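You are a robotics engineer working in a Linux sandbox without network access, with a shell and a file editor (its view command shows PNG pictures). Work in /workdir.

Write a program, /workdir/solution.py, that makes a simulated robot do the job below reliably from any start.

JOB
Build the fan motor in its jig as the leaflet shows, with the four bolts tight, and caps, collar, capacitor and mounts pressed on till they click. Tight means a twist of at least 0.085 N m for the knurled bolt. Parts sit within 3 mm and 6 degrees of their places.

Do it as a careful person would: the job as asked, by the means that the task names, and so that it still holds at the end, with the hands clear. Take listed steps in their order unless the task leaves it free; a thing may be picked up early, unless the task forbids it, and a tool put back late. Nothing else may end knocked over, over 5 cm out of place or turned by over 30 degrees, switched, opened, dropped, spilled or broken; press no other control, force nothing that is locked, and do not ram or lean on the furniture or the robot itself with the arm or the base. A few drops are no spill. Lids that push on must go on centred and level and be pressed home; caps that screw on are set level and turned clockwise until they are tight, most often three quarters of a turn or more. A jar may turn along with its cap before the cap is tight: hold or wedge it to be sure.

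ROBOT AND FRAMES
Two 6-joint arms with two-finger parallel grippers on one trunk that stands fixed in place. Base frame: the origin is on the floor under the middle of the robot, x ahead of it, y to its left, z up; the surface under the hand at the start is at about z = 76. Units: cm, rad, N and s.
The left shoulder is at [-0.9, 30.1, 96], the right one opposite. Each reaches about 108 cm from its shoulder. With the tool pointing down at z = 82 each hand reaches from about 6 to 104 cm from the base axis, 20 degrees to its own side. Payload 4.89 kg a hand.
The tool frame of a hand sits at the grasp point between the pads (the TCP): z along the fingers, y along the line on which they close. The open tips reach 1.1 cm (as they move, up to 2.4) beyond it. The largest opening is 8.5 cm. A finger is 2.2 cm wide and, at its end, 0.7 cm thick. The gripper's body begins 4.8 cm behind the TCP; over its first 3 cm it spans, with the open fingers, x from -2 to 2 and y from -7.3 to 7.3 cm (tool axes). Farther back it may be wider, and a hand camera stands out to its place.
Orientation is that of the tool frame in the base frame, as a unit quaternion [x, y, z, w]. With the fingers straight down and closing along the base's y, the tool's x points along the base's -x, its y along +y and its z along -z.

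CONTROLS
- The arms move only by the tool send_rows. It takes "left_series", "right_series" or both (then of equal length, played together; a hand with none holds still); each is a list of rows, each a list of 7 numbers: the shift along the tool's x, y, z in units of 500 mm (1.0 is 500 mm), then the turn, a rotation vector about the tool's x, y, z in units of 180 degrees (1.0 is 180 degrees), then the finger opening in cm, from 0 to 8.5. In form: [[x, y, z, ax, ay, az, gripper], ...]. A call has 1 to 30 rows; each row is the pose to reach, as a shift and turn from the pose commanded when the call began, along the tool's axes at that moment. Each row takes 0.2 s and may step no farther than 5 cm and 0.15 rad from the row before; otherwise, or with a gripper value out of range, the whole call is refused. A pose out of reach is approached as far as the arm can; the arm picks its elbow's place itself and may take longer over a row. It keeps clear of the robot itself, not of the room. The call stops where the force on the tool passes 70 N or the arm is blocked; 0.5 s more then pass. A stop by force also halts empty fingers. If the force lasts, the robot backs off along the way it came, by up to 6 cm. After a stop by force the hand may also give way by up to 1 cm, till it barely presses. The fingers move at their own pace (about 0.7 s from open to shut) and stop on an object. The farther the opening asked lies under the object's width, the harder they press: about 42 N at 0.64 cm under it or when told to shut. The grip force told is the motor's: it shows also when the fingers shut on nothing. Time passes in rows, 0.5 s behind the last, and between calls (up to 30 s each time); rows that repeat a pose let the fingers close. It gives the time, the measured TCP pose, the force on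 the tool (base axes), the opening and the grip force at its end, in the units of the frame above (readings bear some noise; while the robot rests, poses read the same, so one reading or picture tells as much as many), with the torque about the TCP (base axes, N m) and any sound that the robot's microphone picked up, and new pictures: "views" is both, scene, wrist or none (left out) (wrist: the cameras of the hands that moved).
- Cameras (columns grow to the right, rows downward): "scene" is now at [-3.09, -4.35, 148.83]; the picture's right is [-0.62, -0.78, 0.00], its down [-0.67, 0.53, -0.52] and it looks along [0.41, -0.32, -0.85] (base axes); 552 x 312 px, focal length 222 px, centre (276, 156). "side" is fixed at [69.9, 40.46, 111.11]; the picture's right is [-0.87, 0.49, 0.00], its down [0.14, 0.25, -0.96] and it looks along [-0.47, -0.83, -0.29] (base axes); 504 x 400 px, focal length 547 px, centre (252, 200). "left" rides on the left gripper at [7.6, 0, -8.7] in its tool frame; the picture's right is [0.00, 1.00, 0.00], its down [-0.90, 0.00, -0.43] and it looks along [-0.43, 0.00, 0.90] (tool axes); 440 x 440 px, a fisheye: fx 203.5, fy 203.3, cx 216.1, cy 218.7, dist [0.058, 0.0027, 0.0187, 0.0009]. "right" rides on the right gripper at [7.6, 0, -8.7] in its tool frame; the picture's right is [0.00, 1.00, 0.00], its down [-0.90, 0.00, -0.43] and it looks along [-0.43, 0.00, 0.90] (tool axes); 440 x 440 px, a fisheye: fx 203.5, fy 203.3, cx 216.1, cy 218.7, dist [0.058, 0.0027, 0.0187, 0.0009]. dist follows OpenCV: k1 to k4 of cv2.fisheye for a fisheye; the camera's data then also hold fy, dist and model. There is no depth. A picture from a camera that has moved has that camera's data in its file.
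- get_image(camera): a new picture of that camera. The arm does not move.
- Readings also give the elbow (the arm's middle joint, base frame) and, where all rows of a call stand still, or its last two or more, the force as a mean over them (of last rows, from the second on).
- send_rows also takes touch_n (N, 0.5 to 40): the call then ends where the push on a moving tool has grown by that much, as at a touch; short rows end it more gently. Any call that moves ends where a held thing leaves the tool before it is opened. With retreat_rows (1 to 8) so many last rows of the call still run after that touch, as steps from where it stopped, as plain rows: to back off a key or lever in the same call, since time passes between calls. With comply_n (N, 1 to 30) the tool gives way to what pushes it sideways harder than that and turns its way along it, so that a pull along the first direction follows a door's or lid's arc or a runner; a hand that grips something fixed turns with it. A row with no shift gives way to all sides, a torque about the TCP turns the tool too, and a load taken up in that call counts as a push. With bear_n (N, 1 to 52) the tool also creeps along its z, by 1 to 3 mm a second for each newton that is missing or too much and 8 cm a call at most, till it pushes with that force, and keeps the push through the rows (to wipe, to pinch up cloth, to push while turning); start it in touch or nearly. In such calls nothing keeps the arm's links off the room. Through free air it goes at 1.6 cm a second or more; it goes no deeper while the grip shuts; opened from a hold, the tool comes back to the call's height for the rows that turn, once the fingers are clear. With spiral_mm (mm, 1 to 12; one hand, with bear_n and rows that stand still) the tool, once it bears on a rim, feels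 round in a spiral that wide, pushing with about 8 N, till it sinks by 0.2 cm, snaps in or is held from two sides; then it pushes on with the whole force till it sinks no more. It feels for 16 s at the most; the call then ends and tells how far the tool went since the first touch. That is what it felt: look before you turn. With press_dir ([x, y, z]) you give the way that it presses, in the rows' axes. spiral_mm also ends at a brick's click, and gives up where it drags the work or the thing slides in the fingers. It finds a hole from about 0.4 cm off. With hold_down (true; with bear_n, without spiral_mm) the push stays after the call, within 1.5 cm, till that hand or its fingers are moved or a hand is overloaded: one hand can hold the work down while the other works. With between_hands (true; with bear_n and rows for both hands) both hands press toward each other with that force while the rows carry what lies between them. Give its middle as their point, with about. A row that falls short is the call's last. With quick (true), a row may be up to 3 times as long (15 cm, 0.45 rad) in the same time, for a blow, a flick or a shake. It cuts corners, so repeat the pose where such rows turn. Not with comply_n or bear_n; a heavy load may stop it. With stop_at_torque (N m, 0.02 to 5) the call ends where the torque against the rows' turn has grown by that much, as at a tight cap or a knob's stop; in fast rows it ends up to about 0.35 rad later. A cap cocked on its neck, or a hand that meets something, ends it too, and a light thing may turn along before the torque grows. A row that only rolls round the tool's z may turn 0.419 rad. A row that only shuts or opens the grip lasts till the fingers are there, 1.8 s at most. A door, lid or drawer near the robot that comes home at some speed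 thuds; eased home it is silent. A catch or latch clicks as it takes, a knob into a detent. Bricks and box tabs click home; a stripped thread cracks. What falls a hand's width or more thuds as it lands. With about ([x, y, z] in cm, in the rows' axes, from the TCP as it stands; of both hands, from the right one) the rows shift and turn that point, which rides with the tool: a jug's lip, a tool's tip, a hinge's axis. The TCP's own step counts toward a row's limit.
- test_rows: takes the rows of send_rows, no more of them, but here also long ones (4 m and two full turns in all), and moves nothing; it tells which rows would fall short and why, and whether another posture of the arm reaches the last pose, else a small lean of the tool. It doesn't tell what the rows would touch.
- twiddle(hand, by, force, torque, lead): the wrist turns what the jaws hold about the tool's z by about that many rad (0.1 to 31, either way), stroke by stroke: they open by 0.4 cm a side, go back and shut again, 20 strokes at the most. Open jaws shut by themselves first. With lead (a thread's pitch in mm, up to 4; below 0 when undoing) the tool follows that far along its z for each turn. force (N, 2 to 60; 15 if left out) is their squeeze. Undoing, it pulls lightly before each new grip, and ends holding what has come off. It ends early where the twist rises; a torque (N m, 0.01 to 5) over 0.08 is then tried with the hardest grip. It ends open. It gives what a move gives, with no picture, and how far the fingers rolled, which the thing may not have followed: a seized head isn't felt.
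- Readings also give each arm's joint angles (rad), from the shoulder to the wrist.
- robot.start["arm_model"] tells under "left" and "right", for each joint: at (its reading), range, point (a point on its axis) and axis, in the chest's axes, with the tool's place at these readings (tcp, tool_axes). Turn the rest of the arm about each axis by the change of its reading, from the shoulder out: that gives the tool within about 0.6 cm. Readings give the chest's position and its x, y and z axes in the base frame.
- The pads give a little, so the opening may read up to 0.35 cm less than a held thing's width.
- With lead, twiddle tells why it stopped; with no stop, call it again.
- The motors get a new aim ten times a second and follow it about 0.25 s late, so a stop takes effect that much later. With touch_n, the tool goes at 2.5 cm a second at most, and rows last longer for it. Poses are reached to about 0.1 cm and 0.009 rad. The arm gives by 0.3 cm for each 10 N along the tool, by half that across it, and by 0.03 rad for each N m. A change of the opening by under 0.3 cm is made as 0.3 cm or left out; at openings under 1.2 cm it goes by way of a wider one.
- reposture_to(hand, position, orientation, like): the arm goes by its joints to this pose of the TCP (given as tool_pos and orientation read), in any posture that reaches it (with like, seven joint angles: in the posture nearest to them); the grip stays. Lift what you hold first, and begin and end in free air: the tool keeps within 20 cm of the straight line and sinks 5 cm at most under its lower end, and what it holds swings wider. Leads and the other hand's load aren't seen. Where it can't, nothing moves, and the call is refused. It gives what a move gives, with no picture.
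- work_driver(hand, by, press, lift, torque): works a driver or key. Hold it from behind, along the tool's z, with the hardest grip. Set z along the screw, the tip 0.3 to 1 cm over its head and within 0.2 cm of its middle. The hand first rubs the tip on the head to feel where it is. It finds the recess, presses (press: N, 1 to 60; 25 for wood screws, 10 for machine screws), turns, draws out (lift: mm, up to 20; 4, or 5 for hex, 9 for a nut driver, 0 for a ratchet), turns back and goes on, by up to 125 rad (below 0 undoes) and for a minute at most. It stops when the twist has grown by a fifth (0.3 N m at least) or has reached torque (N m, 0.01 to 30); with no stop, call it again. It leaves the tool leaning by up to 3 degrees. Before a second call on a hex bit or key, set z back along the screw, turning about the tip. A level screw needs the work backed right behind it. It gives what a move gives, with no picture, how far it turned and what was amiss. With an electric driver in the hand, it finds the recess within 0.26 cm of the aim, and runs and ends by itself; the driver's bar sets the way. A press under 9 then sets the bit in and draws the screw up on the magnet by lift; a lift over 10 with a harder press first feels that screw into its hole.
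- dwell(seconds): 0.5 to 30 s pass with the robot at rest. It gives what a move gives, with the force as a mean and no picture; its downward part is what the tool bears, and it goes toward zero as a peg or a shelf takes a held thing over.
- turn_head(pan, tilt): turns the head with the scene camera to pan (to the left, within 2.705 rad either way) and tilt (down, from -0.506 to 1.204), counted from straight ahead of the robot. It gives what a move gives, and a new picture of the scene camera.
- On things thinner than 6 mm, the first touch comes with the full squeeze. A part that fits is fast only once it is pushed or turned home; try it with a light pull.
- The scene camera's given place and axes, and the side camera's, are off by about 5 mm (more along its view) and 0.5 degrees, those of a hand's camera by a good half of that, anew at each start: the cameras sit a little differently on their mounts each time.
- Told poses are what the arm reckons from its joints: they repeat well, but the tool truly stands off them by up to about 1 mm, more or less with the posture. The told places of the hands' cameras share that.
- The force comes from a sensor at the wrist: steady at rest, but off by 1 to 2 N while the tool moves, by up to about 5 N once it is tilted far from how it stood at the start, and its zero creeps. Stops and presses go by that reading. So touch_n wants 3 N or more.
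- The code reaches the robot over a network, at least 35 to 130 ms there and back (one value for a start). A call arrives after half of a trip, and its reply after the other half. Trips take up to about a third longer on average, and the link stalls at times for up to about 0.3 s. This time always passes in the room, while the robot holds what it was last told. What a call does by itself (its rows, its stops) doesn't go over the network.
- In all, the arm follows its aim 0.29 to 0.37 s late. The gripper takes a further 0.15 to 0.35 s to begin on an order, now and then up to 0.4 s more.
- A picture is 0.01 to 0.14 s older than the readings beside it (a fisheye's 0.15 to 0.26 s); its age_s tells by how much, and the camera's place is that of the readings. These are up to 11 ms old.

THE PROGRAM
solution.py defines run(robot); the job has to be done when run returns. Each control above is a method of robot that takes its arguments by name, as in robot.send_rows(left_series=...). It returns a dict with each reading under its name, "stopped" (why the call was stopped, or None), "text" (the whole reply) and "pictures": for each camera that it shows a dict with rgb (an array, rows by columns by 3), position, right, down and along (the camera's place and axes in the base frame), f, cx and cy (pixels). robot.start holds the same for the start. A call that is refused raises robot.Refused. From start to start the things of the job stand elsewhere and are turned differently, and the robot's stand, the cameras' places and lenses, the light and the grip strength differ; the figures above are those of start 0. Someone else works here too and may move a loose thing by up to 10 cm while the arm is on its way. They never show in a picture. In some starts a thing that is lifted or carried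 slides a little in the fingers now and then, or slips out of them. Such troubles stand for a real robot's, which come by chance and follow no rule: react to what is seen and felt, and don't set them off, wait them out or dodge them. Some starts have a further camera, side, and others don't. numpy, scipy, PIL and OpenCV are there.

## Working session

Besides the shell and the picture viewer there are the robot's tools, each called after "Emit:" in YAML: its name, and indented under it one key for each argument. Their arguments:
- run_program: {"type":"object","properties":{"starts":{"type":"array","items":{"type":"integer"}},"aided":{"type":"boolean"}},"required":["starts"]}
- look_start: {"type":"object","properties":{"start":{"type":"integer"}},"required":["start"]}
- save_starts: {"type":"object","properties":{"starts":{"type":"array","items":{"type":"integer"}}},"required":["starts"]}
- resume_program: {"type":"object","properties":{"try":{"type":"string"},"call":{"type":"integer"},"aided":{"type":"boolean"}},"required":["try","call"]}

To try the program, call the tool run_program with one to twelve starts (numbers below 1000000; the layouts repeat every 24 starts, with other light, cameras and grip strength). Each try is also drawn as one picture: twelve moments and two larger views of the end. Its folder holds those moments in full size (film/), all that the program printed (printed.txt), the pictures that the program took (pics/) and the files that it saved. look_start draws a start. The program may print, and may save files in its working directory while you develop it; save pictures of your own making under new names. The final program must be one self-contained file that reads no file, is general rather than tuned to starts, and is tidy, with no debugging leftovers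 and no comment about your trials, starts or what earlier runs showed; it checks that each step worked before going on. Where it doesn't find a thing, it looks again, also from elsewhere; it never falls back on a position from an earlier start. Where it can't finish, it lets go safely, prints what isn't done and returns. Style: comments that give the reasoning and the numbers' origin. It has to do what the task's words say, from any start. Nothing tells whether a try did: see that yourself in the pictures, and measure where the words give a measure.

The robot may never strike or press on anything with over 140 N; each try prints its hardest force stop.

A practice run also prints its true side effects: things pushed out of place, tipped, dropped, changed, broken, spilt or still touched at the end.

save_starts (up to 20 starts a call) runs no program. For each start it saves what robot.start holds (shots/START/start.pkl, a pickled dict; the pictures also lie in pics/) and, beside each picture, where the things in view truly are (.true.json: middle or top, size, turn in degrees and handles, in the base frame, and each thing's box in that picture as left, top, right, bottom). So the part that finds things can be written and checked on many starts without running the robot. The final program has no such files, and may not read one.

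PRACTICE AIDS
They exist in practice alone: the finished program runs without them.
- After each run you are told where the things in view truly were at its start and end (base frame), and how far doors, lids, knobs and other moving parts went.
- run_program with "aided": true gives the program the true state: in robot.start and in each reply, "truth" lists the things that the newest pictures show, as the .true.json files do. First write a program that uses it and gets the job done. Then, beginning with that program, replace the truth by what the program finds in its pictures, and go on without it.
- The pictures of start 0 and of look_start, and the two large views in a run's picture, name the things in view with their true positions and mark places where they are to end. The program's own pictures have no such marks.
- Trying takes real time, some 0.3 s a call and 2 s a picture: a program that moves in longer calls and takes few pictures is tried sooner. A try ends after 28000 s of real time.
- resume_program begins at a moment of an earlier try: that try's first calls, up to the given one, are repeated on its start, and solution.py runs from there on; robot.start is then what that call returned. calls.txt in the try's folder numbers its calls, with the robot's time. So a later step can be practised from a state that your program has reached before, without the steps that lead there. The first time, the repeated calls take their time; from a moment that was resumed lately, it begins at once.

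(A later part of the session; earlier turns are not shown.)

```bash
cd /workdir && cat src/50_look.py src/60_plan.py src/70_bench.py
```

```text
# --------------------------------------------------------------------------------------------------
# Looking
# --------------------------------------------------------------------------------------------------

def attitudes(leans, spins=24):
    """Tool axes for all rolls, with the tool leaning by the angles to all sides."""
    rolled = turn(UP, np.arange(spins) * 2 * np.pi / spins) @ DOWNWARD
    return np.concatenate([turn(heading(side * np.pi / 4), lean) @ rolled
                           for lean in leans for side in range(8 if lean else 1)])


def effort(hand, positions, axes):
    """About how many seconds the hand needs to get to each pose."""
    position, now = hand.aimed_pose()
    swing = np.abs(hand.posture(positions, axes) - hand.posture(position, now))[:, 3:].max(1)
    return 0.2 * np.maximum(length(positions - position) / 4, swing / 0.13)


def viewpoint(hand, target, distance, solids, opening, earlier, size, lean=0.0, side=None):
    """A pose that shows the target unhidden, from the side asked or unlike the earlier views."""
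    axes = attitudes((0, 0.25, 0.5, 0.8))
    # The target is to appear a little above the picture's middle, clear of the fingertips.
    sights = axes @ unit(CAMERA_AXES[2] - 0.1 * CAMERA_AXES[1])
    for reach in distance + np.array([0, 3, 7, 12]):
        positions = target - reach * sights - axes @ CAMERA_PLACE
        cost = (0.06 * effort(hand, positions, axes)
                + np.abs(np.arccos(np.clip(-axes[:, 2, 2], -1, 1)) - lean)
                + 4 * np.maximum(sights[:, 2] + 0.7, 0))
        if side is not None:
            cost += 3 * length(sights + unit(side))
        for view in earlier:
            apart = np.arccos(np.clip(sights @ unit(target - view.position), -1, 1))
            cost += 4 * np.maximum(0.55 - apart, 0)
        rays = target - sights[:, None] * np.arange(size, reach, 0.7)[:, None]
        cost += 1.5 * np.maximum(0.6 * size - gaps(rays, 0.0, solids), 0)
        cost[~hand.reaches(positions, axes, spare=1.0)] = np.inf
        for chosen in np.array_split(np.argsort(cost)[:np.isfinite(cost).sum()], 8):
            # The fingers open only once they are there.
            for width in np.unique(np.linspace(min(hand.asked_opening, opening), opening, 3)):
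                if len(chosen):
                    chosen = chosen[hand.clearance(positions[chosen], axes[chosen], width, solids) > 1.5]
            if len(chosen):
                return positions[chosen[0]], axes[chosen[0]]
    raise Trouble('no place to look from')


def rough_bench(views):
    """The bench frame to a centimetre or so, from the colours of board, bench top and floor."""
    steps = np.arange(-130, 131.0)
    # Green less blue, in logarithms: grey room, yellow bench top, wooden board.
    tones = np.array([0.05, 0.63, 0.31], np.float32)
    xs, ys = np.arange(-32, 23.0), np.arange(-31, 58.0)
    plan = grid(xs, ys, (TABLE_Z - 1,)).reshape(len(xs), len(ys), 3)
    pattern = np.eye(3, dtype=np.float32)[(TABLE.distance(plan) < 0) * 1 + (BOARD.distance(plan) < 0)]
    pattern *= np.float32([0.5, 1, 2])   # the board counts most: the rest is partly covered
    plane = grid(steps + 60, steps, (ROUGH_BOARD_Z - 0.5,)).reshape(len(steps), len(steps), 3)
    votes = 0
    for view in views:
        pixels = view.project(plane)
        colour = sample(np.log(view.rgb), pixels)
        likeness = np.exp(-(((colour[..., 1] - colour[..., 2])[..., None] - tones) / 0.13) ** 2)
        votes += likeness * sample(view.free(), pixels)[..., None]
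    votes -= votes.mean(-1, keepdims=True)
    found = []
    for yaw in np.radians(np.arange(-180, 180, 1.5)):
        cells = grid(steps, steps) @ turn(UP, yaw)[:2, :2].T + 130
        turned = sample(votes, cells[:, ::-1].reshape(len(steps), len(steps), 2))
        _, best, _, (column, row) = cv2.minMaxLoc(cv2.matchTemplate(turned, pattern, cv2.TM_CCORR))
        offset = np.array([steps[row] - xs[0], steps[column] - ys[0], 0])
        found.append((best / pattern.sum(), yaw, (60, 0, ROUGH_BOARD_Z) + turn(UP, yaw) @ offset))
    return max(found, key=lambda entry: entry[0])
# --------------------------------------------------------------------------------------------------
# Planning a pick and place
# --------------------------------------------------------------------------------------------------

LEAST_GAP = 0.09   # about what the arm and the pictures are off by
COST_MAX = 12.0    # an easy move costs under 1, standing a small ring up about 4
LEAN_MAX = 1.2     # leaning farther, the gripper's body meets the board


@dataclass(eq=False)
class Goal:
    choices: list          # pairs of a pose for the part and its cost
    seat: Seat = None
    lean_max: float = LEAN_MAX


@dataclass(eq=False)
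class Move:
    cost: float
    hand: Hand
    width: float
    opening: float
    held: Part             # in the tool frame
    start: Part
    end: Part
    seat: Seat


def tool_pose(held, part):
    """Where the tool has to be for the part that it holds to have the given part's pose."""
    axes = part.axes @ held.axes.T
    return part.foot - axes @ held.foot, axes


def lift_of(seat):
    """How far a part goes straight up or down before it is free of the seat, or of the bench."""
    return seat.mouth - seat.home + 1.2 if seat else 2.0


def rise_over(part, position, axes, opening):
    """How far the tool has to go up for its fingertips to be well over the part."""
    top = max(solid.corners()[:, 2].max() for solid in part.solids())
    return top + 2.0 - position[..., 2] - axes[..., 2, 2] * tip_depth(opening)


def spins(kind):
    """The turns about its own axis that leave a part's grasps the same."""
    count = 24 if kind.is_round else 4
    return turn(UP, np.arange(count) * 2 * np.pi / count)


def alike(part):
    """All the poses that look the same as the part's. One has its y level, for the fingers."""
    axes = part.axes
    if part.kind.is_round:
        level = unit(np.cross(UP, axes[:, 2]) + 1e-6 * Y)
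        axes = np.stack([np.cross(level, axes[:, 2]), level, axes[:, 2]], -1)
    ways = [axes, axes @ turn(Y, np.pi)] if part.kind.reversible else [axes]
    return [Part(part.kind, part.centre - way[:, 2] * part.kind.height / 2, way @ spin)
            for way in ways if way[2, 2] > -0.3 or len(ways) == 1 for spin in spins(part.kind)]


def side_grasps(kind, width, low, high):
    """Tool poses, in the part's frame, that pinch its sides between two heights, with costs."""
    pitches = np.radians(np.r_[3, 6, 10, 15:166:7.5])
    count = int((high - low) / 1.2) + 1
    pitch, anchor, across, depth = grid(
        np.r_[0, pitches, -pitches], low + (np.arange(count) + 0.5) / count * (high - low),
        (-0.85, -0.6, -0.3, 0, 0.3, 0.6, 0.85), (-0.15, 0, 0.1, 0.2, 0.3, 0.45, 0.6, 0.8, 1.1)).T
    axes = turn(Y, pitch) @ DOWNWARD
    tips = np.outer(anchor, UP) + across[:, None] * axes[..., 0] + depth[:, None] * axes[..., 2]
    # A pad touches along a line. It has to reach 2 mm past that line, or the part pops out.
    heights, covered = np.linspace(low, high, 41), True
    for beside in (-0.2, 0.2):
        on_pad = (grid((beside,), (0,), heights) - tips[:, None]) @ axes
        covered &= ((np.abs(on_pad[..., 0]) < PAD_HALF_WIDTH)
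                    & (np.abs(on_pad[..., 2] + PAD_LENGTH / 2) < PAD_LENGTH / 2))
    contact = covered.mean(1) * (high - low)
    middle = covered @ heights / np.maximum(covered.sum(1), 1)
    lever = np.abs((middle - kind.solids[0].centre[2]) * np.sin(pitch))
    cost = (2 * np.maximum(1 - contact / min(high - low, 2.5), 0) ** 2 + 0.2 * np.abs(across)
            + 0.1 * lever ** 2)
    good = contact > min(0.3, 0.3 * kind.height)
    return (tips - axes[..., 2] * tip_depth(width))[good], axes[good], cost[good]


def end_grasps(kind):
    """Tool poses that pinch a lying part by its end faces, where its sides are out of reach."""
    across, depth = kind.width * grid((-0.6, -0.45, -0.3, 0, 0.3, 0.45, 0.6), (-0.1, 0.1, 0.35)).T
    axes = np.tile(np.stack([Y, UP, X], -1), (len(across), 1, 1))
    positions = kind.height / 2 * UP + np.outer(across, Y) + np.outer(depth - tip_depth(kind.height), X)
    return positions, axes, 1 + 0.3 * np.abs(across) - 0.3 * depth


class Options:
    """The tool poses for each grasp (rows) with each pose of the part (columns), and their costs."""

    def __init__(self, hand, positions, axes, width, goal):
        self.hand, self.width = hand, width
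        self.parts = [part for part, _ in goal.choices]
        part_axes = np.array([part.axes for part in self.parts])
        self.positions = [part.foot for part in self.parts] + np.einsum('aij,gj->gai', part_axes, positions)
        self.axes = part_axes @ axes[:, None]
        lean = np.arccos(np.clip(-self.axes[..., 2, 2], -1, 1))
        self.cost = np.full(lean.shape, np.inf)
        good = lean < goal.lean_max
        corners = grid((-PAD_HALF_WIDTH, PAD_HALF_WIDTH), (-width / 2, width / 2), (tip_depth(width),))

        def is_over_bench(positions, axes):
            pads = positions[:, None] + corners @ axes.transpose(0, 2, 1)
            return gaps(pads, 0.0, [BOARD, TABLE]) > LEAST_GAP

        def can_leave(positions, axes):
            rise = np.maximum(rise_over(self.parts[0], positions, axes, width), lift_of(goal.seat))
            return hand.reaches(positions + np.outer(rise, UP), axes)

        for test in (is_over_bench, hand.reaches, can_leave):
            if good.any():
                good[good] = test(self.positions[good], self.axes[good])
        if good.any():
            self.cost[good] = (([cost for _, cost in goal.choices] + lean * (1 + lean))[good]
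                               + 0.02 * effort(hand, self.positions[good], self.axes[good]))

    def cheapest(self, rows, budgets, opening, solids):
        """For each of the rows, the best column that keeps clear of the solids, and its cost."""
        columns = np.argsort(self.cost[rows], 1)[:, :24]
        cost = self.cost[rows[:, None], columns]
        cost[cost > budgets[:, None]] = np.inf
        positions, axes = self.positions[rows[:, None], columns], self.axes[rows[:, None], columns]
        # Meeting something from above is harmless at a touch's force, so only the room to the
        # sides is paid for: it is measured a little higher up.
        for width, rise, wanted, price in ((opening, 0, 2 * LEAST_GAP, 0), (opening, 0.8, 0.8, 1.5),
                                           (self.width, 0, 2 * LEAST_GAP, 0)):
            good = np.isfinite(cost)
            if good.any():
                ahead = axes[good, :, 2] * (tip_depth(self.width) - tip_depth(width))   # as they shut
                gap = self.hand.clearance(positions[good] + ahead + rise * UP, axes[good], width,
                                          solids, enough=wanted)
                cost[good] += np.where(gap > LEAST_GAP, price * (1 - gap / wanted) ** 2, np.inf)
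        return columns[np.arange(len(rows)), cost.argmin(1)], cost.min(1)


def plan(hand, part, goal, solids, by_ends, bound, whim):
    """The cheapest Move that brings the part to the goal, or None if none is under the bound.

    Random costs up to whim make it try another way after a failure."""
    kind, best = part.kind, None
    source = Goal([(pose, whim * RANDOM.random()) for pose in alike(part)], holder_of(part))
    families = [(hold[0], *side_grasps(kind, *hold)) for hold in kind.holds]
    if by_ends and kind.is_round and kind.height < 5:
        families.append((kind.height, *end_grasps(kind)))
    for width, positions, axes, costs in families:
        usable = np.isfinite(Options(hand, positions, axes, width, source).cost.min(1))
        balls, radii = gripper_balls(width + 0.5)
        balls = positions[usable, None] + balls @ axes[usable].transpose(0, 2, 1)
        usable[usable] = gaps(balls, radii, kind.solids) > 0.2
        if not usable.any():
            continue
        positions, axes = positions[usable], axes[usable]
        costs = costs[usable] + whim * RANDOM.random(len(axes))
        picks, places = (Options(hand, positions, axes, width, end) for end in (source, goal))
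        least = costs + picks.cost.min(1) + places.cost.min(1)
        for play, price in ((1.0, 0.0), (0.5, 0.5)):
            for rows in np.array_split(np.argsort(least), len(least) // 12 + 1):
                rows = rows[least[rows] + price < 0.85 * bound]   # small gains aren't worth the time
                if not len(rows):
                    break
                budgets = bound - price - costs[rows]
                starts, start_costs = picks.cheapest(rows, budgets, width + play, solids)
                ends, end_costs = places.cheapest(rows, budgets - start_costs, width + play, solids)
                totals = price + costs[rows] + start_costs + end_costs
                i = totals.argmin()
                if totals[i] < bound:
                    bound = totals[i]
                    held = Part(kind, -positions[rows[i]] @ axes[rows[i]], axes[rows[i]].T)
                    best = Move(bound, hand, width, width + play, held, picks.parts[starts[i]],
                                places.parts[ends[i]], goal.seat)
    return best


def seated(seat, lean_max=LEAN_MAX):
    """The goal of fitting the seat. The front bracket's tabs go towards the ears."""
    ways = spins(seat.kind)[::2 if seat.kind is FRONT_BRACKET else 1]
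    return Goal([(Part(seat.kind, seat.part().foot, axes), 0.0) for axes in ways], seat, lean_max)


def standing(kind, spots):
    """The goal of standing on one of the spots.

    A squat ring rights itself when let go at a tilt, which leaves room for the pads' corners."""
    tipping = np.arctan2(kind.width, kind.height) * (kind.is_round and kind.width > kind.height)
    releases = np.unique(grid(tipping * np.arange(-3, 4) / 4, (0, 0.3 * bool(tipping))), axis=0)
    return Goal([(Part(kind, spot + (abs(np.sin(tilt)) * kind.width / 2 + drop) * UP,
                       spin @ turn(Y, tilt)), 3.5 * abs(tilt) + 2 * drop)
                 for spot in spots for spin in turn(UP, np.arange(8) * np.pi / 4)
                 for tilt, drop in releases])


def lying(hand, kind, spots):
    """The goal of lying on one of the spots, best so that the hand can lean over its top end."""
    parts = [resting(kind, spot, spin @ lying_axes(kind) @ roll) for spot in spots
             for spin in spins(kind)[::2] for roll in spins(kind)[::12]]
    leaning = tilt_to(unit(UP + [part.axes[:, 2] for part in parts])) @ DOWNWARD
    stretch = length(hand.posture(np.array([part.body for part in parts]), leaning)[:, 1:3])
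    return Goal(list(zip(parts, 0.2 * np.maximum(np.abs(stretch - STRETCH_EASY) - 10, 0))))


def free_spots(hand, kind, solids, count=3):
    """Roomy places on the board that the hand reaches with ease."""
    margin = max(kind.width, kind.height) / 2 + 1.5
    spots = grid(np.arange(-18.5 + margin, 9.5 - margin), np.arange(-22, 29 - margin), (0,))
    others = [solid for solid in solids if solid not in (BOARD, TABLE)]
    # Tall things need a wider berth, since the hand may have to lean.
    room = gaps(spots[:, None] + np.outer((0.5, 6, 11), UP), np.array([0, 3, 5]), others, 7.0)
    stretch = length(hand.posture(spots + 3 * UP, DOWNWARD)[:, 1:3])
    merit = room - 0.4 * np.maximum(np.abs(stretch - STRETCH_EASY) - 20, 0) - 0.03 * length(spots)
    chosen = []
    for _ in range(count):
        if not chosen or room[merit.argmax()] > margin:
            chosen.append(spots[merit.argmax()])
        merit[length(spots - spots[merit.argmax()]) < 6] = -np.inf
    return chosen
# --------------------------------------------------------------------------------------------------
# Knowing the bench
# --------------------------------------------------------------------------------------------------

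UNSEEN = box((-22, 30), (-40, 48), (-60, 13))   # any part, even the standing rotor, is under this
MOTOR = np.array([0.0, 0.0, 3.0])
STATIONS = [(1, -17), (-15, -19), (-15, 1), (-15, 22), (4, 30), (5, 12)]
FAR_STATIONS = [(17, -14), (0, -32), (-10, 36), (18, 27), (17, 7)]


class Bench:
    """Both hands, and what they know of the things on the bench."""

    def __init__(self, robot):
        self.robot = robot
        self.hands = [Hand(robot, 'right'), Hand(robot, 'left')]   # the one nearer the jig first
        self.unparked = list(self.hands)
        self.steps = list(STEPS)   # those still to do
        self.fitted = []
        self.loose = None          # None while nothing is known of the loose parts
        self.refuted = []          # what looked like a part from afar, but not from close by
        self.failures = 0          # in the step at hand

    def structure(self):
        return FIXTURES + [solid for part in self.fitted for solid in part.solids()]

    def solids(self, but=None):
        found = self.structure()
        if self.loose is None:
            return found + [UNSEEN]
        for part in self.loose:
            if part is not but:
                found += part.solids()
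                if part.kind is ROTOR and part.upright:   # it topples at the lightest touch
                    found += [post(*part.foot[:2], 2.2, -1, part.foot[2] + 6.5),
                              post(*part.foot[:2], 1.0, -1, part.foot[2] + 13)]
        return found

    def go(self, hand, position, axes, opening=None):
        """Sends the other arm home and this one to the pose. Fingers shut first, but open last."""
        for other in self.unparked:
            if other is not hand:
                other.park(self.solids())
        self.unparked = [hand]
        opening = hand.asked_opening if opening is None else opening
        hand.asked_opening = min(opening, hand.asked_opening)
        hand.travel(position, axes, self.solids())
        if opening > hand.asked_opening:
            hand.grip(opening)

    def look(self, hand, target, distance, earlier=(), size=3.0, **wishes):
        opening = WIDE_OPEN if size > 2.9 else hand.asked_opening
        pose = viewpoint(hand, target, distance, self.solids(), opening, earlier, size, **wishes)
        self.go(hand, *pose, opening)
        return hand.picture()

    def find_frame(self):
        """Finds the bench roughly, then to a few millimetres. Returns the view that showed it."""
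        views = [View(data) for data in self.robot.start['pictures'].values()]
        for pan in (0.0, -0.7, 0.7, 0.0):
            _, yaw, origin = rough_bench(views)
            for hand in self.hands:
                hand.origin, hand.axes = origin, turn(UP, yaw)
            # The right hand is nearer the bolts, so it is preferred while it reaches the jig.
            self.hands.sort(key=lambda hand: (max(length((origin - SHOULDER * hand.mirror)[:2]), 83),
                                              hand.name != 'right'))
            hand = self.hands[0]
            view = self.look(hand, MOTOR, 26)
            offset, score = bench_offset(view, 2.2, 0.05)
            if score > 0.2:   # a true fit scores about 0.35, a false one about 0.1
                hand.origin, hand.axes = hand.to_base(offset[:3], turn(UP, offset[3]))
                return View(view.data, hand, view.opening)
            views.append(View(self.robot.turn_head(pan=pan, tilt=0.85)['pictures']['scene']))
        raise Trouble('the board with the jig is not to be seen')

    def calibrate(self, hand, views):
        misfit = adjust(hand, views, [bench_offset(view, 0.9, 0.004)[0][:3] for view in views])
        if misfit > 0.6:   # sound fits leave about 0.3 pixels
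            raise Trouble('the jig does not look as expected')

    def measure_jig(self, hand):
        """Fits the hand's bench frame and camera to close views of the jig from all sides."""
        views = []
        for distance, lean in ((24, 0), (17, 0), (17, 0), (18, 0.5), (18, 0.5), (24, 0)):
            views.append(self.look(hand, MOTOR, distance, views[-3:], lean=lean))
        self.calibrate(hand, views)
        return views

    def overviews(self, stations):
        """Pictures from high over the stations, a little to the front to see behind the board."""
        self.loose, views = None, []
        for station in stations + RANDOM.uniform(-1.5, 1.5, (len(stations), 2)):
            side = UP - 0.35 * X if station[0] < -12 else None
            for hand in self.hands:
                try:
                    views.append(self.look(hand, np.append(station, 0), 25, side=side))
                    break
                except Trouble as trouble:
                    print(f'The {hand.name} hand cannot look there: {trouble}')
        return views

    def take_stock(self, views=None):
        """Finds the loose parts. For missing ones it looks farther out, and round the motor."""
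        views = views or self.overviews([(-3, -2)] + STATIONS)
        found, shunned = [], CLUTTER + JIG
        for search in range(5):
            wanted = [seat.kind for seat in self.steps]
            for part in found:
                wanted.remove(part.kind)
            if not wanted:
                break
            if search == 1:
                views += self.overviews(FAR_STATIONS)
                for side in heading(np.arange(4) * np.pi / 2):
                    views.append(self.look(self.hands[0], MOTOR, 20, side=UP + 0.5 * side))
            if search == 3:   # last, since much in the motor looks like a part
                shunned = CLUTTER
            self.loose = found + census(wanted, views, self.structure(), shunned,
                                        found + self.fitted, self.refuted)
            for part in self.loose[len(found):]:
                if not is_sure(part):
                    self.examine(part)
            found = self.loose

    def check_stock(self, views):
        """Someone may have moved a part, perhaps into the hands' way. Its old place tells."""
        for part in self.loose:
            others = [solid for solid in self.solids(but=part) if solid not in (BOARD, TABLE)]
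            good = [view for view in views if length(view.position - part.body) < 26
                    and visibility(view, part.body, others, 0.6) > 0.9]
            if good and refine(part, good, 0.4, count=40).score < 0.55 * part.score:
                self.loose = None
                raise Trouble(f'the {part.kind.name} has been moved')

    def examine(self, part):
        """Measures a loose part from close by. Returns its new record, or None, and the views."""
        kind, holder = part.kind, holder_of(part)
        size = kind.width if holder and kind is BOLT else max(kind.width, kind.height)
        hand = min(self.hands, key=lambda hand: max(
            length(hand.posture(part.body + 8 * UP, DOWNWARD)[1:3]), STRETCH_MAX + 3))
        target = part.body if kind is BOLT else part.centre
        views = []
        for _ in range(1 if holder else 2):
            views.append(self.look(hand, target, 14 + 0.5 * size, views, 0.6 + 0.6 * size))
        if holder:
            found = refine(part, views, 0.25)
        else:
            found = locate(kind, views, part.body, self.structure())
        if not holder and not (found.upright and is_sure(found)) and found.score > DOUBTFUL - 0.15:
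            # A look at its end tells which way round it lies.
            side = UP + 0.9 * unit(found.axes[:, 2] * [1, 1, 0] + 0.1 * RANDOM.standard_normal(3))
            views.append(self.look(hand, target, 14 + 0.5 * size, (), 0.6 + 0.6 * size, side=side))
            found = max((locate(kind, views, found.body, self.structure(), reach)
                         for reach in (0.3, 0.8)), key=lambda found: found.score)
        self.loose.remove(part)
        # Where the search has been in vain, a poorer likeness has to do; the fingers will tell.
        if found.score < DOUBTFUL + 0.08 * (not holder and self.failures < 3):
            self.refuted.append(part)
            return None, views
        self.loose.append(found)
        return found, views
```

```bash
cd /workdir && cat src/30_view.py src/40_outline.py; cat tools/dev.py tools/drops.py tools/mk.sh; ls runs | tail -15; df -h /workdir | tail -1
```

```text
# --------------------------------------------------------------------------------------------------
# Pictures
# --------------------------------------------------------------------------------------------------

CAMERA_AXES = np.array([[0, 1, 0], [-0.9026, 0, -0.4305], [-0.4305, 0, 0.9026]])   # tool frame

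# Colours once the board's wood is balanced to WOOD: red less green, green less blue and brightness
# (logarithms), then their spreads. Side faces mirror the wood, so some paints have two entries.
BLACK_LEVEL = 12
WOOD = np.float32([150, 126, 88])
PAINTS = {
    'black': [(-0.05, -0.04, -0.95, 0.04, 0.06, 0.4), (0.10, 0.20, -1.6, 0.08, 0.17, 0.28)],
    'brass': [(0.19, 0.94, -0.15, 0.04, 0.08, 0.5), (0.33, 1.15, -0.85, 0.05, 0.22, 0.3)],
    'bronze': [(0.31, 0.56, -0.3, 0.045, 0.1, 0.4), (0.46, 0.88, -0.9, 0.06, 0.2, 0.3)],
    'green': [(-0.6, 0.45, -0.7, 0.17, 0.1, 0.5)],
    'red': [(0.78, 0.15, -0.45, 0.12, 0.06, 0.4)],
    'copper': [(0.69, 0.58, -0.6, 0.11, 0.15, 0.4)],
    'cream': [(0.055, 0.17, 0.15, 0.03, 0.035, 0.4)],
    'white': [(0.03, 0.07, 0.35, 0.035, 0.05, 0.35), (0.08, 0.16, -0.25, 0.035, 0.05, 0.25)],
    'steel': [(0.0, 0.02, 0.15, 0.035, 0.045, 0.4)],
    'bench': [(0.17, 0.33, -0.1, 0.035, 0.045, 0.45), (0.17, 0.63, 0.05, 0.035, 0.08, 0.45),
              (0.25, 0.32, -0.4, 0.04, 0.06, 0.4), (0.35, 0.47, -1.1, 0.06, 0.09, 0.35)],
}


def sample(image, pixels):
    """The image's values at the (column, row) pixels; zero outside it."""
    flat = np.ascontiguousarray(pixels, np.float32).reshape(-1, pixels.shape[-2], 2)
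    values = cv2.remap(image, flat, None, cv2.INTER_LINEAR)
    return values.reshape(pixels.shape[:-1] + image.shape[2:])


class View:
    """A picture with its camera. Given a hand, it works in that hand's bench frame."""

    def __init__(self, data, hand=None, opening=WIDE_OPEN):
        self.data, self.opening = data, opening
        # Colours are compared as ratios; the offset tames the grain of dark places.
        self.rgb = np.asarray(data['rgb'], np.float32) + BLACK_LEVEL
        self.maps = {}
        if hand is None:
            self.mount(np.zeros(6), np.zeros(3), np.eye(3))
        else:
            self.mount(hand.camera_error, hand.origin, hand.axes)
            pixels = self.project(grid(np.arange(-17, 9), np.arange(-23, 29), (0,)))
            board = sample(self.rgb, pixels)[sample(self.free(), pixels) > 0.99]
            if len(board) > 100:
                hand.balance = WOOD / np.maximum(np.median(board, 0) - BLACK_LEVEL, 1)
            self.balance = hand.balance

    def mount(self, error, origin, axes):
        """Places the camera, given its error on the mount and the bench frame."""
        told = np.array([self.data[key] for key in ('right', 'down', 'along')], float) @ axes
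        told_position = (np.array(self.data['position'], float) - origin) @ axes
        self.position = told_position + error[:3] @ told
        self.axes = turn(error[3:]) @ told
        self.tool_axes = told.T @ CAMERA_AXES
        self.tool_position = told_position - self.tool_axes @ CAMERA_PLACE

    def project(self, points):
        local = (points - self.position) @ self.axes.T
        x, y, z = local[..., 0], local[..., 1], local[..., 2]
        if self.data.get('model') == 'fisheye':
            radius = np.sqrt(x * x + y * y) + 1e-9
            angle = np.arctan2(radius, z)
            k1, k2, k3, k4 = map(float, self.data['dist'])
            square = angle * angle
            scale = angle * (1 + square * (k1 + square * (k2 + square * (k3 + square * k4)))) / radius
        else:
            scale = 1 / np.maximum(z, 1e-3)
        fx, fy = float(self.data['f']), float(self.data.get('fy', self.data['f']))
        return np.stack([float(self.data['cx']) + fx * scale * x,
                         float(self.data['cy']) + fy * scale * y], -1)

    def free(self):
        """1 where the picture shows the room, 0 on the hand's own gripper and outside the lens."""
        if 'free' not in self.maps:
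            free = np.ones(self.rgb.shape[:2], np.uint8)
            if self.data.get('model') == 'fisheye':
                rows, columns = np.indices(free.shape)
                free[np.hypot(columns - self.data['cx'], rows - self.data['cy']) > 240] = 0
                bulge = unit(grid((-1, 0, 1), (-1, 0, 1), (-1, 0, 1)))
                for points, radius in gripper_pieces(self.opening):
                    skin = (points[:, None] + radius * bulge).reshape(-1, 3)
                    pixels = self.project(self.tool_position + skin @ self.tool_axes.T)
                    hull = cv2.convexHull(np.round(np.clip(pixels, -999, 999)).astype(np.int32))
                    cv2.fillConvexPoly(free, hull, 0)
            self.maps['free'] = free.astype(np.float32)
        return self.maps['free']

    def likelihood(self, paint):
        if 'tone' not in self.maps:
            red, green, blue = cv2.split(np.log((self.rgb - BLACK_LEVEL) * self.balance + BLACK_LEVEL))
            brightness = (red + green + blue) / 3 - np.log(WOOD + BLACK_LEVEL).mean()
            self.maps['tone'] = red - green, green - blue, brightness
        misfits = [sum(((tone - entry[i]) / entry[3 + i]) ** 2
                       for i, tone in enumerate(self.maps['tone'])) for entry in PAINTS[paint]]
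        return 1 / (1 + np.minimum.reduce(misfits) / 6) ** 3   # long tails, for blurred edges

    def likeness(self, paint):
        """For each pixel, from 0 to 1, how much more it looks like the paint than like the bench."""
        if 'bench' not in self.maps:
            self.maps['bench'] = self.likelihood('bench') + 0.02
        if paint not in self.maps:
            own = self.likelihood(paint)
            self.maps[paint] = own / (own + self.maps['bench'])
            if paint in ('brass', 'bronze', 'steel'):   # metal may mirror a lamp, and glare white
                self.maps[paint][self.rgb[..., 1] > 245 + BLACK_LEVEL] = 0.8
        return self.maps[paint]
# --------------------------------------------------------------------------------------------------
# Outlines
# --------------------------------------------------------------------------------------------------
# An outline is an array of samples along a thing's edges. Each sample is five vectors: its place,
# the edge's direction, the way out of the thing, and the normals of the two faces that meet there.

RANDOM = np.random.default_rng(0)


def rim(radius, z, facing=1, at=(0, 0), hole=False):
    count = int(10 + 9 * radius)
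    out = heading((np.arange(count) + 0.5) * 2 * np.pi / count)
    face = np.tile(facing * UP, (count, 1))
    return np.stack([(*at, z) + radius * out, np.cross(UP, out), face + (-out if hole else out),
                     face, face if hole else out], 1)


def edge(start, end, first, second, out=None, spacing=0.5):
    count = int(length(np.subtract(end, start)) / spacing) + 1
    along = np.subtract(end, start)
    out = np.add(first, second) if out is None else out
    return np.array([(start + along * (i + 0.5) / count, unit(along), out, first, second)
                     for i in range(count)], float)


def drum(radius, z0, z1, ends=(-1, 1)):
    """A cylinder seen from its +x side."""
    return np.vstack([edge((0, side * radius, z0), (0, side * radius, z1), X, -X, side * Y, 0.35)
                      for side in (-1, 1)]
                     + [rim(radius, z1 if end > 0 else z0, end) for end in ends])


def square(xs, ys, z, facing=1, spacing=0.5):
    corners = np.array([(xs[0], ys[0], z), (xs[1], ys[0], z), (xs[1], ys[1], z), (xs[0], ys[1], z)])
    return np.vstack([edge(corners[i - 1], corners[i], facing * UP, side, spacing=spacing)
                      for i, side in enumerate((-X, -Y, X, Y))])


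def trace(view, outline, origins, axes):
    """For each pose and sample: its pixel, the outward normal there, and how many faces show."""
    place, along, out, first, second = outline.astype(np.float32).transpose(1, 0, 2)
    sight = np.einsum('ni,nij->nj', view.position - origins, axes).astype(np.float32)[:, None] - place
    faces = (np.sum(sight * first, -1) > 0) * 1 + (np.sum(sight * second, -1) > 0)
    across = unit(np.cross(along, sight))
    across *= np.copysign(np.float32(0.05), np.sum(across * out, -1))[..., None]
    pixels, beside = (view.project(origins[:, None] + points @ axes.transpose(0, 2, 1))
                      for points in (place, place + across))
    return pixels, unit(beside - pixels), faces


def contrast(view, pixels, step):
    """From 0 to 1, how unlike the two sides are. Hue counts extra, as shadows hardly change it."""
    one, other = sample(view.rgb, pixels + step), sample(view.rgb, pixels - step)
    change = (one - other) / (one + other + 1)
    size = length(change + 1.5 * (change - change.mean(-1, keepdims=True)))
    return size / (size + 0.15)


def climb(score, trials, spread, rounds=9):
    """Random search that narrows down round the best trials. Returns the best and its score."""
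    for step in range(rounds):
        best = trials[np.argsort(-score(trials, 1 - step / rounds))[:8]]
        noise = RANDOM.standard_normal((12,) + best.shape) * spread * 0.72 ** step
        trials = np.vstack([best, *(best + noise)])
    scores = score(trials, 0.0)
    best = trials[np.argsort(-scores)[:4]]
    return best[np.all(np.abs(best - best[0]) <= 0.5 * spread, 1)].mean(0), scores.max()


def landmarks():
    return np.vstack(
        [square((-18.5, 9.5), (-29, 29), 0, spacing=2.0), square((-17.6, -15.8), (-5, 5), 0),
         rim(1.65, BOSS_TOP), rim(0.8, BOSS_TOP, hole=True), rim(1.58, CUP_TOP, at=CUP)]
        + [rim(0.6, POST_TOP, at=at) for at in BOLT_HOLES]
        + [rim(0.21, POST_TOP, at=at, hole=True) for at in BOLT_HOLES]
        + [rim(1.25, PEG_SHOULDER + 0.6, at=at) for at in FELT_PEGS]
        + [rim(0.95, PEG_SHOULDER + 0.2, at=at) for at in WASHER_PEGS]
        + [edge((x, y * 3.5, EAR_TOP), (x, y * 6.4, EAR_TOP), UP, x * X, spacing=0.3)
           for x, y in grid((-1, 1), (-1, 1))]
        + [edge((-1, y * 6.4, EAR_TOP), (1, y * 6.4, EAR_TOP), UP, y * Y, spacing=0.3)
           for y in (-1, 1)])


def bench_offset(view, spread, yaw_spread):
    """The shift and turn of the bench that fit one picture best, and how well they do."""
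    marks = landmarks()[::2]

    def score(trials, coarseness):
        pixels, normals, faces = trace(view, marks, trials[:, :3], turn(UP, trials[:, 3]))
        seen = (faces > 0) * sample(view.free(), pixels)
        strength = contrast(view, pixels, (1 + 2 * coarseness) * normals)
        return np.sum(seen * (strength - 0.3), 1) / len(marks)

    spread = np.array([spread, spread, 0.3, yaw_spread])
    return climb(score, RANDOM.uniform(-1, 1, (1500, 4)) * spread, 0.15 * spread + (0, 0, 0.2, 0))


def adjust(hand, views, shifts, felt_height=None):
    """Fits the bench frame and the camera's error on its mount to the landmarks in the views.

    It starts from the bench's shift in each view, and returns the median misfit in pixels."""
    marks = landmarks()
    told_yaw = np.arctan2(hand.axes[1, 0], hand.axes[0, 0])
    values = np.r_[hand.camera_error, hand.origin, told_yaw]

    def misfit(values, matches):
        hand.camera_error, hand.origin, hand.axes = values[:6], values[6:9], turn(UP, values[9])
        errors = []
        for view, (places, pixels, normals) in zip(views, matches):
            view.mount(hand.camera_error, hand.origin, hand.axes)
            errors.append(np.sum((view.project(places) - pixels) * normals, 1))
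        return np.concatenate(errors)

    def residuals(values, matches, scale):
        errors = misfit(values, matches)
        known = [values[:3] / 0.15, values[3:6] / 0.002]   # the mount is off by 3 mm, 0.3 degrees
        if felt_height is not None:
            known.append([(values[8] - felt_height) / 0.003])
        return np.concatenate([errors / (1 + (errors / scale) ** 2) ** 0.4] + known)

    for reach in (3.0, 2.5, 2.0, 1.5, 1.5):
        offsets, matches = np.linspace(-reach, reach, 41), []
        for view, shift in zip(views, shifts):
            pixels, normals, faces = (a[0] for a in trace(view, marks, shift[None], np.eye(3)[None]))
            probes = pixels[:, None] + offsets[:, None] * normals[:, None]
            strength = contrast(view, probes, normals[:, None])
            peak = strength.argmax(1)
            good = ((faces > 0) & (sample(view.free(), probes).min(1) > 0.99)
                    & (strength.max(1) > 0.3) & (np.abs(offsets[peak]) < reach))
            matches.append((marks[good, 0], probes[good, peak[good]], normals[good]))
        values = least_squares(residuals, values, args=(matches, reach / 3), x_scale='jac').x
        errors, shifts = misfit(values, matches), np.zeros((len(views), 3))
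    return np.median(np.abs(errors))
# ---- development wrapper ----
import pickle as _pk, time as _tm, os as _os, traceback as _tb, builtins as _bi
np.set_printoptions(precision=2,suppress=True,linewidth=200)
_KN={s.kind.name:s.kind for s in STEPS}; _TN={'black cap':'black','brass cap':'brass'}
class _P(_pk.Pickler):
    def persistent_id(s,o): return o.name if isinstance(o,Kind) else None
class _U(_pk.Unpickler):
    def persistent_load(s,n): return _KN[n]
def _dump(o,f): _P(open(f,'wb')).dump(o)
def _pt(p): return None if p is None else (p.kind,p.foot,p.axes,p.score)
class _G: n=0; t=0; truth=[]; pics=[]; tag=''; job=None; stop=None; t0=_tm.time()
def _log(*a):
    with open('log.txt','a') as f: _bi.print(_G.n,'%.0f'%_G.t,*a,file=f)
def print(*a):
    _log('PRINT',*a); _bi.print(_G.n,*a)
    if str(a[0]).startswith('Stopped'): _log(_tb.format_exc()[-900:].replace('\n',' | '))
    if _G.job and _G.job.failures>_MAXFAIL: raise SystemExit
class _Proxy:
    def __init__(s,r): s.r=r; s.start=r.start; s.Refused=r.Refused
    def __getattr__(s,k):
        def f(**a):
            try: r=getattr(s.r,k)(**a)
            except s.Refused as e: _log('REFUSED',k,e); raise
            _G.n+=1; _G.t=r.get('time',_G.t)
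            if r.get('pictures'): _G.truth=r.get('truth',[])
            ex=[l[:230] for l in r['text'].split('\n') if l and not l.startswith(('left_','right_','chest','time','head','left joints','right joints','truth'))]
            if k!='get_image' and ex and not (len(ex)<3 and ('as was asked' in ' '.join(ex) or 'amount asked' in ' '.join(ex)) and 'heard' not in ' '.join(ex)): _log('   ',k,{x:a[x] for x in a if 'series' not in x and x!='press_dir'},*ex)
            return r
        return f
def _terr(hand,p):
    c=[((t['centre']-hand.origin)@hand.axes-p.centre,t['tilt']) for t in _G.truth if _TN.get(p.kind.name,p.kind.name) in t['name']]
    return 'TRUE%s T%d'%min(c,key=lambda e:length(e[0])) if c else ''
def _ps(p): return '%s %s T%.0f s%.2f'%(p.kind.name,p.centre,np.degrees(np.arccos(np.clip(p.axes[2,2],-1,1))),p.score)
def _wrap(cls,name):
    def d(f):
        o=getattr(cls,name); setattr(cls,name,lambda s,*a,**k:f(o,s,*a,**k))
    return d
@_wrap(Hand,'picture')
def _(o,s):
    v=o(s); _G.pics.append(dict(n=_G.n,tag=_G.tag,hand=s.name,data={k:x for k,x in v.data.items() if k!='rgb'},opening=v.opening,frame=(s.origin,s.axes,s.camera_error,s.balance),held=_pt(s.held),truth=_G.truth)); return v
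@_wrap(Hand,'bear')
def _(o,s,*a,**k):
    r=o(s,*a,**k); _log('   bear',a[:1]+tuple(k.values()),s.tips(),s.force(),s.opening()); return r
@_wrap(Hand,'push')
def _(o,s,p,f):
    T=[]; sh=s.shift
    def g(*a,**k): r=sh(*a,**k); T.append('%.2f,%.2f,%.2f/%.0f,%.0f,%.0f/%.2f'%(*(s.pose()[0]-p),*s.force(),s.opening())); return r
    s.shift=g
    try: o(s,p,f)
    finally: del s.shift; _log('   push',f,*T)
@_wrap(Hand,'line')
def _(o,s,*a,**k):
    if k.get('touch') and s.held and _G.tag=='place' and _INHAND:
        s.picture(); _G.tag='placing'; p,ax=s.pose(); _log('   inhand',_terr(s,Part(s.held.kind,p+ax@s.held.foot,ax@s.held.axes)),'w',s.opening())
    r=o(s,*a,**k)
    if k.get('touch') and (r or s.held or k['touch']>5):
        p,ax=s.pose(); _log('   touch',r,*(('foot',p+ax@s.held.foot) if s.held else ('tips',s.tips())),s.force(),s.opening())
    return r
_INHAND=True
@_wrap(Job,'tighten')
def _(o,s,seat):
    r=o(s,seat); _log('   tight %.3f'%r); return r
@_wrap(Bench,'take_stock')
def _(o,s,*a):
    _G.tag='survey'; o(s,*a); _log('STOCK',len(s.loose),'/',len(s.steps),' | '.join('%s(%.0f,%.0f T%.0f %.2f)'%(p.kind.name[:5],*p.centre[:2],np.degrees(np.arccos(np.clip(p.axes[2,2],-1,1))),p.score) for p in s.loose))
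@_wrap(Bench,'examine')
def _(o,s,p):
    _G.tag=p.kind.name; r=o(s,p); _log(' exam',*((_ps(r[0]),_terr(s.hands[0],r[0])) if r[0] else ('REFUTED',_ps(p)))); return r
@_wrap(Job,'pick')
def _(o,s,m,p,v):
    L=[np.degrees(np.arccos(np.clip(-tool_pose(m.held,e)[1][2,2],-1,1))) for e in (m.start,m.end)]
    _log(' pick',m.hand.name,'c%.1f L%.0f/%.0f op%.1f'%(m.cost,*L,m.opening-m.width),'held',m.held.foot-[0,0,tip_depth(m.width)],'to',m.end.foot,'T%.0f'%np.degrees(np.arccos(min(1,m.end.axes[2,2]))))
    o(s,m,p,v); _log('   w',m.hand.opening(),m.hand.reading('gripper_force'),'miss',m.held.foot-m.hand.held.foot)
@_wrap(Job,'place')
def _(o,s,m,*a,**k):
    _G.tag='place'; return o(s,m,*a,**k)
@_wrap(Job,'do_step')
def _(o,s,seat):
    i=STEPS.index(seat); _log('STEP',i,seat.kind.name,'real %.0f'%(_tm.time()-_G.t0),'cpu %.0f'%_tm.process_time())
    _dump(dict(hands=[{k:x for k,x in h.__dict__.items() if k not in('robot','reply','body')} for h in s.hands],unparked=[h.name for h in s.unparked],i=i,loose=s.loose and [_pt(p) for p in s.loose],n=_G.n),'state_%d.pkl'%_G.n)
    if i==_G.stop: raise SystemExit
    if _NOBOLTS and seat.kind is BOLT:
        b=[p for p in s.loose or [] if p.kind is BOLT]
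        if b: s.loose.remove(b[0]); s.fitted.append(b[0])
        return
    o(s,seat)
@_wrap(Job,'settle_in')
def _(o,s):
    _G.job=s
    if _RESUME:
        st=_U(open('/workdir/runs/%s/state_%d.pkl'%_RESUME[:2],'rb')).load(); r=s.robot.dwell(seconds=0.5); H={h.name:h for h in s.hands}
        for d in st['hands']: H[d['name']].__dict__.update(d); H[d['name']].reply=r
        s.hands=[H[d['name']] for d in st['hands']]; s.unparked=[H[n] for n in st['unparked']]; s.steps=STEPS[st['i']:]; s.fitted=[x.part() for x in STEPS[:st['i']]]
        s.loose=st['loose'] and [Part(*p) for p in st['loose']]; _G.n=st['n']+1; _G.stop=_RESUME[2]
        if len(_RESUME)>3:
            _G.n=_RESUME[3]+1; s.loose=None; s.unparked=list(s.hands)
            for h in s.hands: h.aim=h.base_pose(); h.asked_opening=h.opening(); h.held=None
    else:
        o(s)
        for h in s.hands: _log('FRAME',h.name,h.origin,np.degrees(np.arctan2(h.axes[1,0],h.axes[0,0])).round(2),h.camera_error*[1,1,1,100,100,100])
_RESUME=None; _NOBOLTS=False; _MAXFAIL=4
_run=run
def run(robot):
    if 'right_tool_pos' not in robot.start: robot.start.update(robot.dwell(seconds=0.5))
    try: _run(_Proxy(robot))
    except SystemExit: pass
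    except Exception: print(_tb.format_exc()[-700:])
    finally: _dump(_G.pics,'pics.pkl'); _log('END real %.0f cpu %.0f'%(_tm.time()-_G.t0,_tm.process_time()))
import sys,glob,re
for d in sorted(glob.glob('/workdir/runs/'+sys.argv[1]+'*/log.txt')):
    L=open(d).read().split('\n'); ex=None
    for i,l in enumerate(L):
        if ' exam ' in l: ex=l
        if ' pick ' in l: pk=l
        if 'PRINT' in l and ('left the tool' in l or 'slipped' in l):
            nx=[x for x in L[i:] if ' exam ' in x][:1]
            f=lambda s:re.sub(r' +',' ',re.sub(r'TRUE.*?\]','',s.split('exam')[1]))
            print(d.split('/')[3],l.split()[0],re.search(r'row \d+|slipped',l)[0],f(ex),pk.split()[5],'->',*[f(x) for x in nx])
#!/bin/bash
# usage: mk.sh 'python overrides'
cd /workdir; cat tools/dev.py > tmp/dev1.py; echo "$1" >> tmp/dev1.py; python3 tools/build.py tmp/dev1.py; python3 -c "import ast;ast.parse(open('/workdir/solution.py').read())"; date
035_start135
035_start140
036_start121
037_start144
037_start145
037_start147
037_start151
037_start155
037_start156
037_start158
037_start160
037_start161
037_start163
037_start165
037_start166
/dev/vda        252G  2.2G   79G   3% /
```

```bash
cd /workdir && python3 tools/drops.py 037; python3 tools/drops.py 035; python3 tools/drops.py 034; python3 tools/drops.py 033;  cat tools/stress.py; cat tools/C; cat tools/S
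```

```text
037_start144 213 row 3  front bracket [ 6.45 -11.83 1.55] T0 s1.00 T0 L0/0 ->  front bracket [ 6.42 -11.79 1.55] T0 s0.98 T0
037_start144 266 row 14  sleeve bearing [-17.47 26.08 0.7 ] T0 s1.23 T0 L0/0 ->  REFUTED sleeve bearing [ -9.54 -28.56 0.75] T90 s0.71
037_start145 471 row 1  felt ring [-8.49 18.52 1.1 ] T0 s1.31 T0 L0/0 ->  felt ring [-8.44 12.63 1.1 ] T0 s1.32 T0
037_start147 421 row 8  bolt [ -8.22 -25.53 3.15] T0 s1.18 T0 L0/0 ->  bolt [ 3.23 -8.62 0.68] T90 s1.08 T90
037_start151 385 row 7  bolt [ -8.35 -25.46 3.15] T0 s1.22 T0 L0/0 ->  bolt [ 1.35 -10.5 0.68] T90 s1.05 T90
037_start155 133 row 5  stator [ 7.04 31.57 1.06] T17 s1.20 T14 L7/10 ->  stator [ 6.64 30.12 1.09] T17 s1.15 T21
037_start155 330 row 3  front bracket [ 3.01 -19.2 1.55] T0 s1.04 T0 L15/15 ->  front bracket [ 2.93 -19.48 1.55] T0 s1.07 T0
037_start156 498 row 10  felt ring [-8.48 18.46 1.1 ] T0 s1.33 T0 L0/0 ->  felt ring [-10.44 17.57 1.25] T90 s1.11 T90
037_start156 552 row 2  felt ring [-8.59 12.46 1.1 ] T0 s1.23 T0 L0/0 ->  felt ring [-8.55 12.42 1.1 ] T0 s1.24 T0
037_start158 92 row 1  felt ring [-8.52 12.47 1.1 ] T0 s1.28 T0 L0/0 ->  felt ring [-8.52 12.51 1.1 ] T0 s1.28 T0
037_start165 174 row 5  rotor [19.52 21.07 0.5 ] T90 s0.95 T92 L23/68 ->  REFUTED rotor [ 5.26 -1.97 6.35] T0 s0.83
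035_start120 371 row 10  bolt [ -8.23 -25.58 3.15] T0 s1.19 T0 L0/0 ->  bolt [ 0.76 -8.81 0.68] T90 s1.08 T90
035_start122 93 row 9  felt ring [-8.46 12.49 1.1 ] T0 s1.35 T0 L0/0 ->  felt ring [-8.5 12.54 1.1 ] T0 s1.33 T0
035_start122 110 row 9  felt ring [-8.5 12.54 1.1 ] T0 s1.33 T0 L0/0 ->  felt ring [-8.58 12.49 1.1 ] T0 s1.34 T0
035_start124 83 row 2  felt ring [-8.44 12.52 1.1 ] T0 s1.33 T0 L0/0 ->  felt ring [-8.45 12.54 1.1 ] T0 s1.31 T0
035_start124 547 row 12  rubber mount [-14.27 -4.58 0.6 ] T0 s1.36  L0/0 ->  rubber mount [-5.13 -5.27 0.6 ] T0 s1.27 
035_start134 555 row 7  rubber mount [-13.15 -22.97 0.6 ] T0 s1.38  L0/0 ->  rubber mount [-11.9 -21.99 0.6 ] T0 s1.36 
035_start140 184 row 4  rotor [ 9.99 14.77 5.15] T0 s0.97 T0 L0/0 ->  rotor [ 9.92 14.85 5.15] T0 s0.97 T0
035_start140 553 row 6  felt ring [-8.51 18.45 1.1 ] T0 s1.31 T0 L0/0 ->  capacitor [-16.16 2.89 1.2 ] T90 s1.03 
035_start140 585 row 11  felt ring [-8.57 18.41 1.1 ] T0 s1.29 T0 L0/0 ->  capacitor [-16.16 2.88 1.2 ] T90 s1.03 
# kinematic stress test of planner and routes: stress.py mode seeds
from rl import *
from tplan import lean
import sol,lay,collections
NM={'sleeve bearing':SLEEVE,'felt ring':FELT,'stator':STATOR,'rotor':ROTOR,'nylon spacer':SPACER,'fibre washer':WASHER,'front bracket':FRONT_BRACKET,'black bearing cap':BLACK_CAP,'brass bearing cap':BRASS_CAP,'knurled bolt':BOLT,'shaft collar':COLLAR,'round capacitor':CAPACITOR,'rubber mount':MOUNT}
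def send(s,positions,axes,rest=0,openings=None,**o):
    axes=np.broadcast_to(axes,(len(positions),3,3))
    if not s.reaches(np.array(positions),axes,-0.1).all():
        p=s.posture(np.array(positions),axes); 
        if np.hypot(p[:,1],p[:,2]).max()>81.8 or np.hypot(p[:,1],p[:,2]).min()<16: raise Trouble('out of reach')
    s.aim=s.to_base(positions[-1],axes[-1]); return False
Hand.send=send
Hand.base_pose=lambda s:getattr(s,'aim',(np.array([28.,-68,120])*s.mirror,DOWNWARD))
Hand.opening=lambda s:s.w if s.held else s.asked_opening
class V: pass
def pic(s):
    v=V(); p,a=s.pose(); v.position=p+a@CAMERA_PLACE; return v
Hand.picture=pic
LAY={}
def layout(l):
    if l not in LAY:
        ts=lay.allthings(l); LAY[l]=(ts,*lay.bench(ts))
    return LAY[l]
def free(p,S):
    pts=np.vstack([s.corners() for s in p.solids()]+[p.centre[None]])
    return gaps(pts[None],0.0,[s for s in S if s not in (BOARD,TABLE)])[0]>0.03 and abs(gaps(pts[None],0.0,[BOARD,TABLE])[0])<0.02 and min(p.distance(s.corners()).min() for s in S[3:])>0 and (p.kind not in (ROTOR,STATOR) or np.ptp(ground(pts,[BOARD]))==0)
def rand_pose(kind,xy,rng,lie):
    at=np.array([*xy,ground(np.array([[*xy,0.]]),[BOARD])[0]]); spin=turn(UP,rng.uniform(0,6.3))
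    return resting(kind,at,spin@lying_axes(kind) if lie and kind.is_round else spin)
def home(j):
    for h in j.hands:
        h.held=None; h.travel=lambda p,a,s:h.send([p],a); h.park(0); del h.travel
def make(l,rng):
    ts,o,yaw=layout(l); j=Job(FakeRobot)
    for h in j.hands: h.origin,h.axes=o,turn(UP,yaw)
    j.hands.sort(key=lambda hand: (max(length((o - SHOULDER * hand.mirror)[:2]), 83), hand.name != 'right'))
    if length((o - SHOULDER * j.hands[0].mirror)[:2])<=60: j.hands.pop()
    j.unparked=[]; home(j); j.loose=[s.part() for s in HOLDERS[:-1]]
    left=[s.kind for s in STEPS if s.kind not in (FELT,WASHER,BOLT)]; todo=[]
    for t in ts:
        k=NM.get(t['name'])
        if k in left: left.remove(k); todo.append((k,((t['centre']-o)@turn(UP,yaw))[:2],t['tilt']>45))
    todo+=[(k,np.array([rng.uniform(-19,0),rng.uniform(-28,20)]),rng.random()<.5) for k in left]
    for k,xy,lie in sorted(todo,key=lambda e:-e[0].width):
        for n in range(200):
            p=rand_pose(k,xy+rng.normal(0,1.5+n*.05,2),rng,lie)
            if free(p,j.solids()) and p.centre[0]>-20: break
        j.loose.append(p)
    return j
def examine(j,part):
    kind,holder=part.kind,holder_of(part)
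    size = kind.width if holder and kind is BOLT else max(kind.width, kind.height)
    hand=j.looker(part.body) if hasattr(j,'looker') else min(j.hands, key=lambda hand: max(length(hand.posture(part.body + 8 * UP, DOWNWARD)[1:3]), STRETCH_MAX + 3))
    views=[]
    for _ in range(1 if holder else 2): views.append(j.look(hand,part.centre,14+.5*size,views,.6+.6*size))
def do(j,m,part):
    h=m.hand; position,axes=tool_pose(m.held,m.start); way = unit(UP - axes[2, 1] * axes[:, 1])
    j.go(h,position+rise_over(part,position,axes,m.width)*way,axes,m.opening); h.line(position); h.held=m.held; h.w=m.width; j.loose.remove(part)
    h.shift(lift_of(holder_of(part))*UP)
    position,axes=tool_pose(m.held,m.end); j.go(h,position+lift_of(m.seat)*UP,axes); h.line(position); h.held=None; h.asked_opening=m.opening
    top=max(m.end.foot[2]+part.kind.height,m.seat.mouth if m.seat else part.kind.width); h.shift((top+1.5-h.tips()[2])*UP)
def step(j,seat,part,out):
    for k in range(5):
        part=part or min([p for p in j.loose if p.kind is seat.kind],key=lambda p:length(p.centre))
        desc='%s@%s T%.0f y%.0f'%(part.kind.name,part.centre.round(1),np.degrees(np.arccos(np.clip(part.axes[2,2],-1,1))),np.degrees(np.arctan2(*part.axes[1::-1,2])))
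        try:
            st='look'; examine(j,part); t=time.time()
            m=j.best_move(part,seated(seat,LEAN_MAX if seat.kind is BOLT or k>3 else 0.3))
            if not m:
                keep=j.loose; j.loose=[part]; m=j.best_move(part); j.loose=keep
                out.append(('BLOCKED ' if m else 'NONE ')+desc); break
            st='move '+m.hand.name; do(j,m,part)
        except Trouble as e:
            out.append('%s %s %s'%(st,e,desc))
            home(j)
            j.unparked=[]; break
        if m.seat is seat: return
        j.place=lambda m:0; j.set_aside(m); part=j.loose[-1]
    else: out.append('LOOP '+desc)
    if part in j.loose: j.loose.remove(part)
if __name__=='__main__':
    mode=sys.argv[1]; n=0
    for seed in eval(sys.argv[2]):
        rng=np.random.default_rng(seed); j=make(seed%24,rng); out=[]; t0=time.time()
        for seat in STEPS:
            part=None
            if mode=='drop':
                src=min([p for p in j.loose if p.kind is seat.kind],key=lambda p:length(p.centre)); j.loose.remove(src)
                while True:
                    xy=src.centre[:2]*rng.random()+rng.normal(0,2.5,2); k=seat.kind
                    part=rand_pose(k,xy,rng,k in (BOLT,ROTOR,CAPACITOR) or rng.random()<(k.height/k.width)**2*.7)
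                    if free(part,j.solids()) and xy[0]>-20: break
                j.loose.append(part)
            step(j,seat,part,out); j.fitted.append(seat.part()); n+=1
        print(seed,'%.0fs'%(time.time()-t0),*out,sep=' | ',flush=True)
#!/bin/bash
/workdir/tools/L "$@" | sed 's/^\([0-9]*\) [0-9]* */\1 /; s/  */ /g; s/approached as far as the arm can//; s/; the commanded.*//'
#!/bin/bash
# S step glob
for d in /workdir/runs/$2; do echo "== $(basename $d)"; awk -v s=$1 '$3=="STEP"{on=($4==s)} on&&$3!="STEP"' $d/log.txt | grep -v "send_rows {[^}]*} stops so far: [0-9]*, the hardest at [0-9]* N$" | grep -E "${3:-.}" | cut -c1-${4:-170}; done
```

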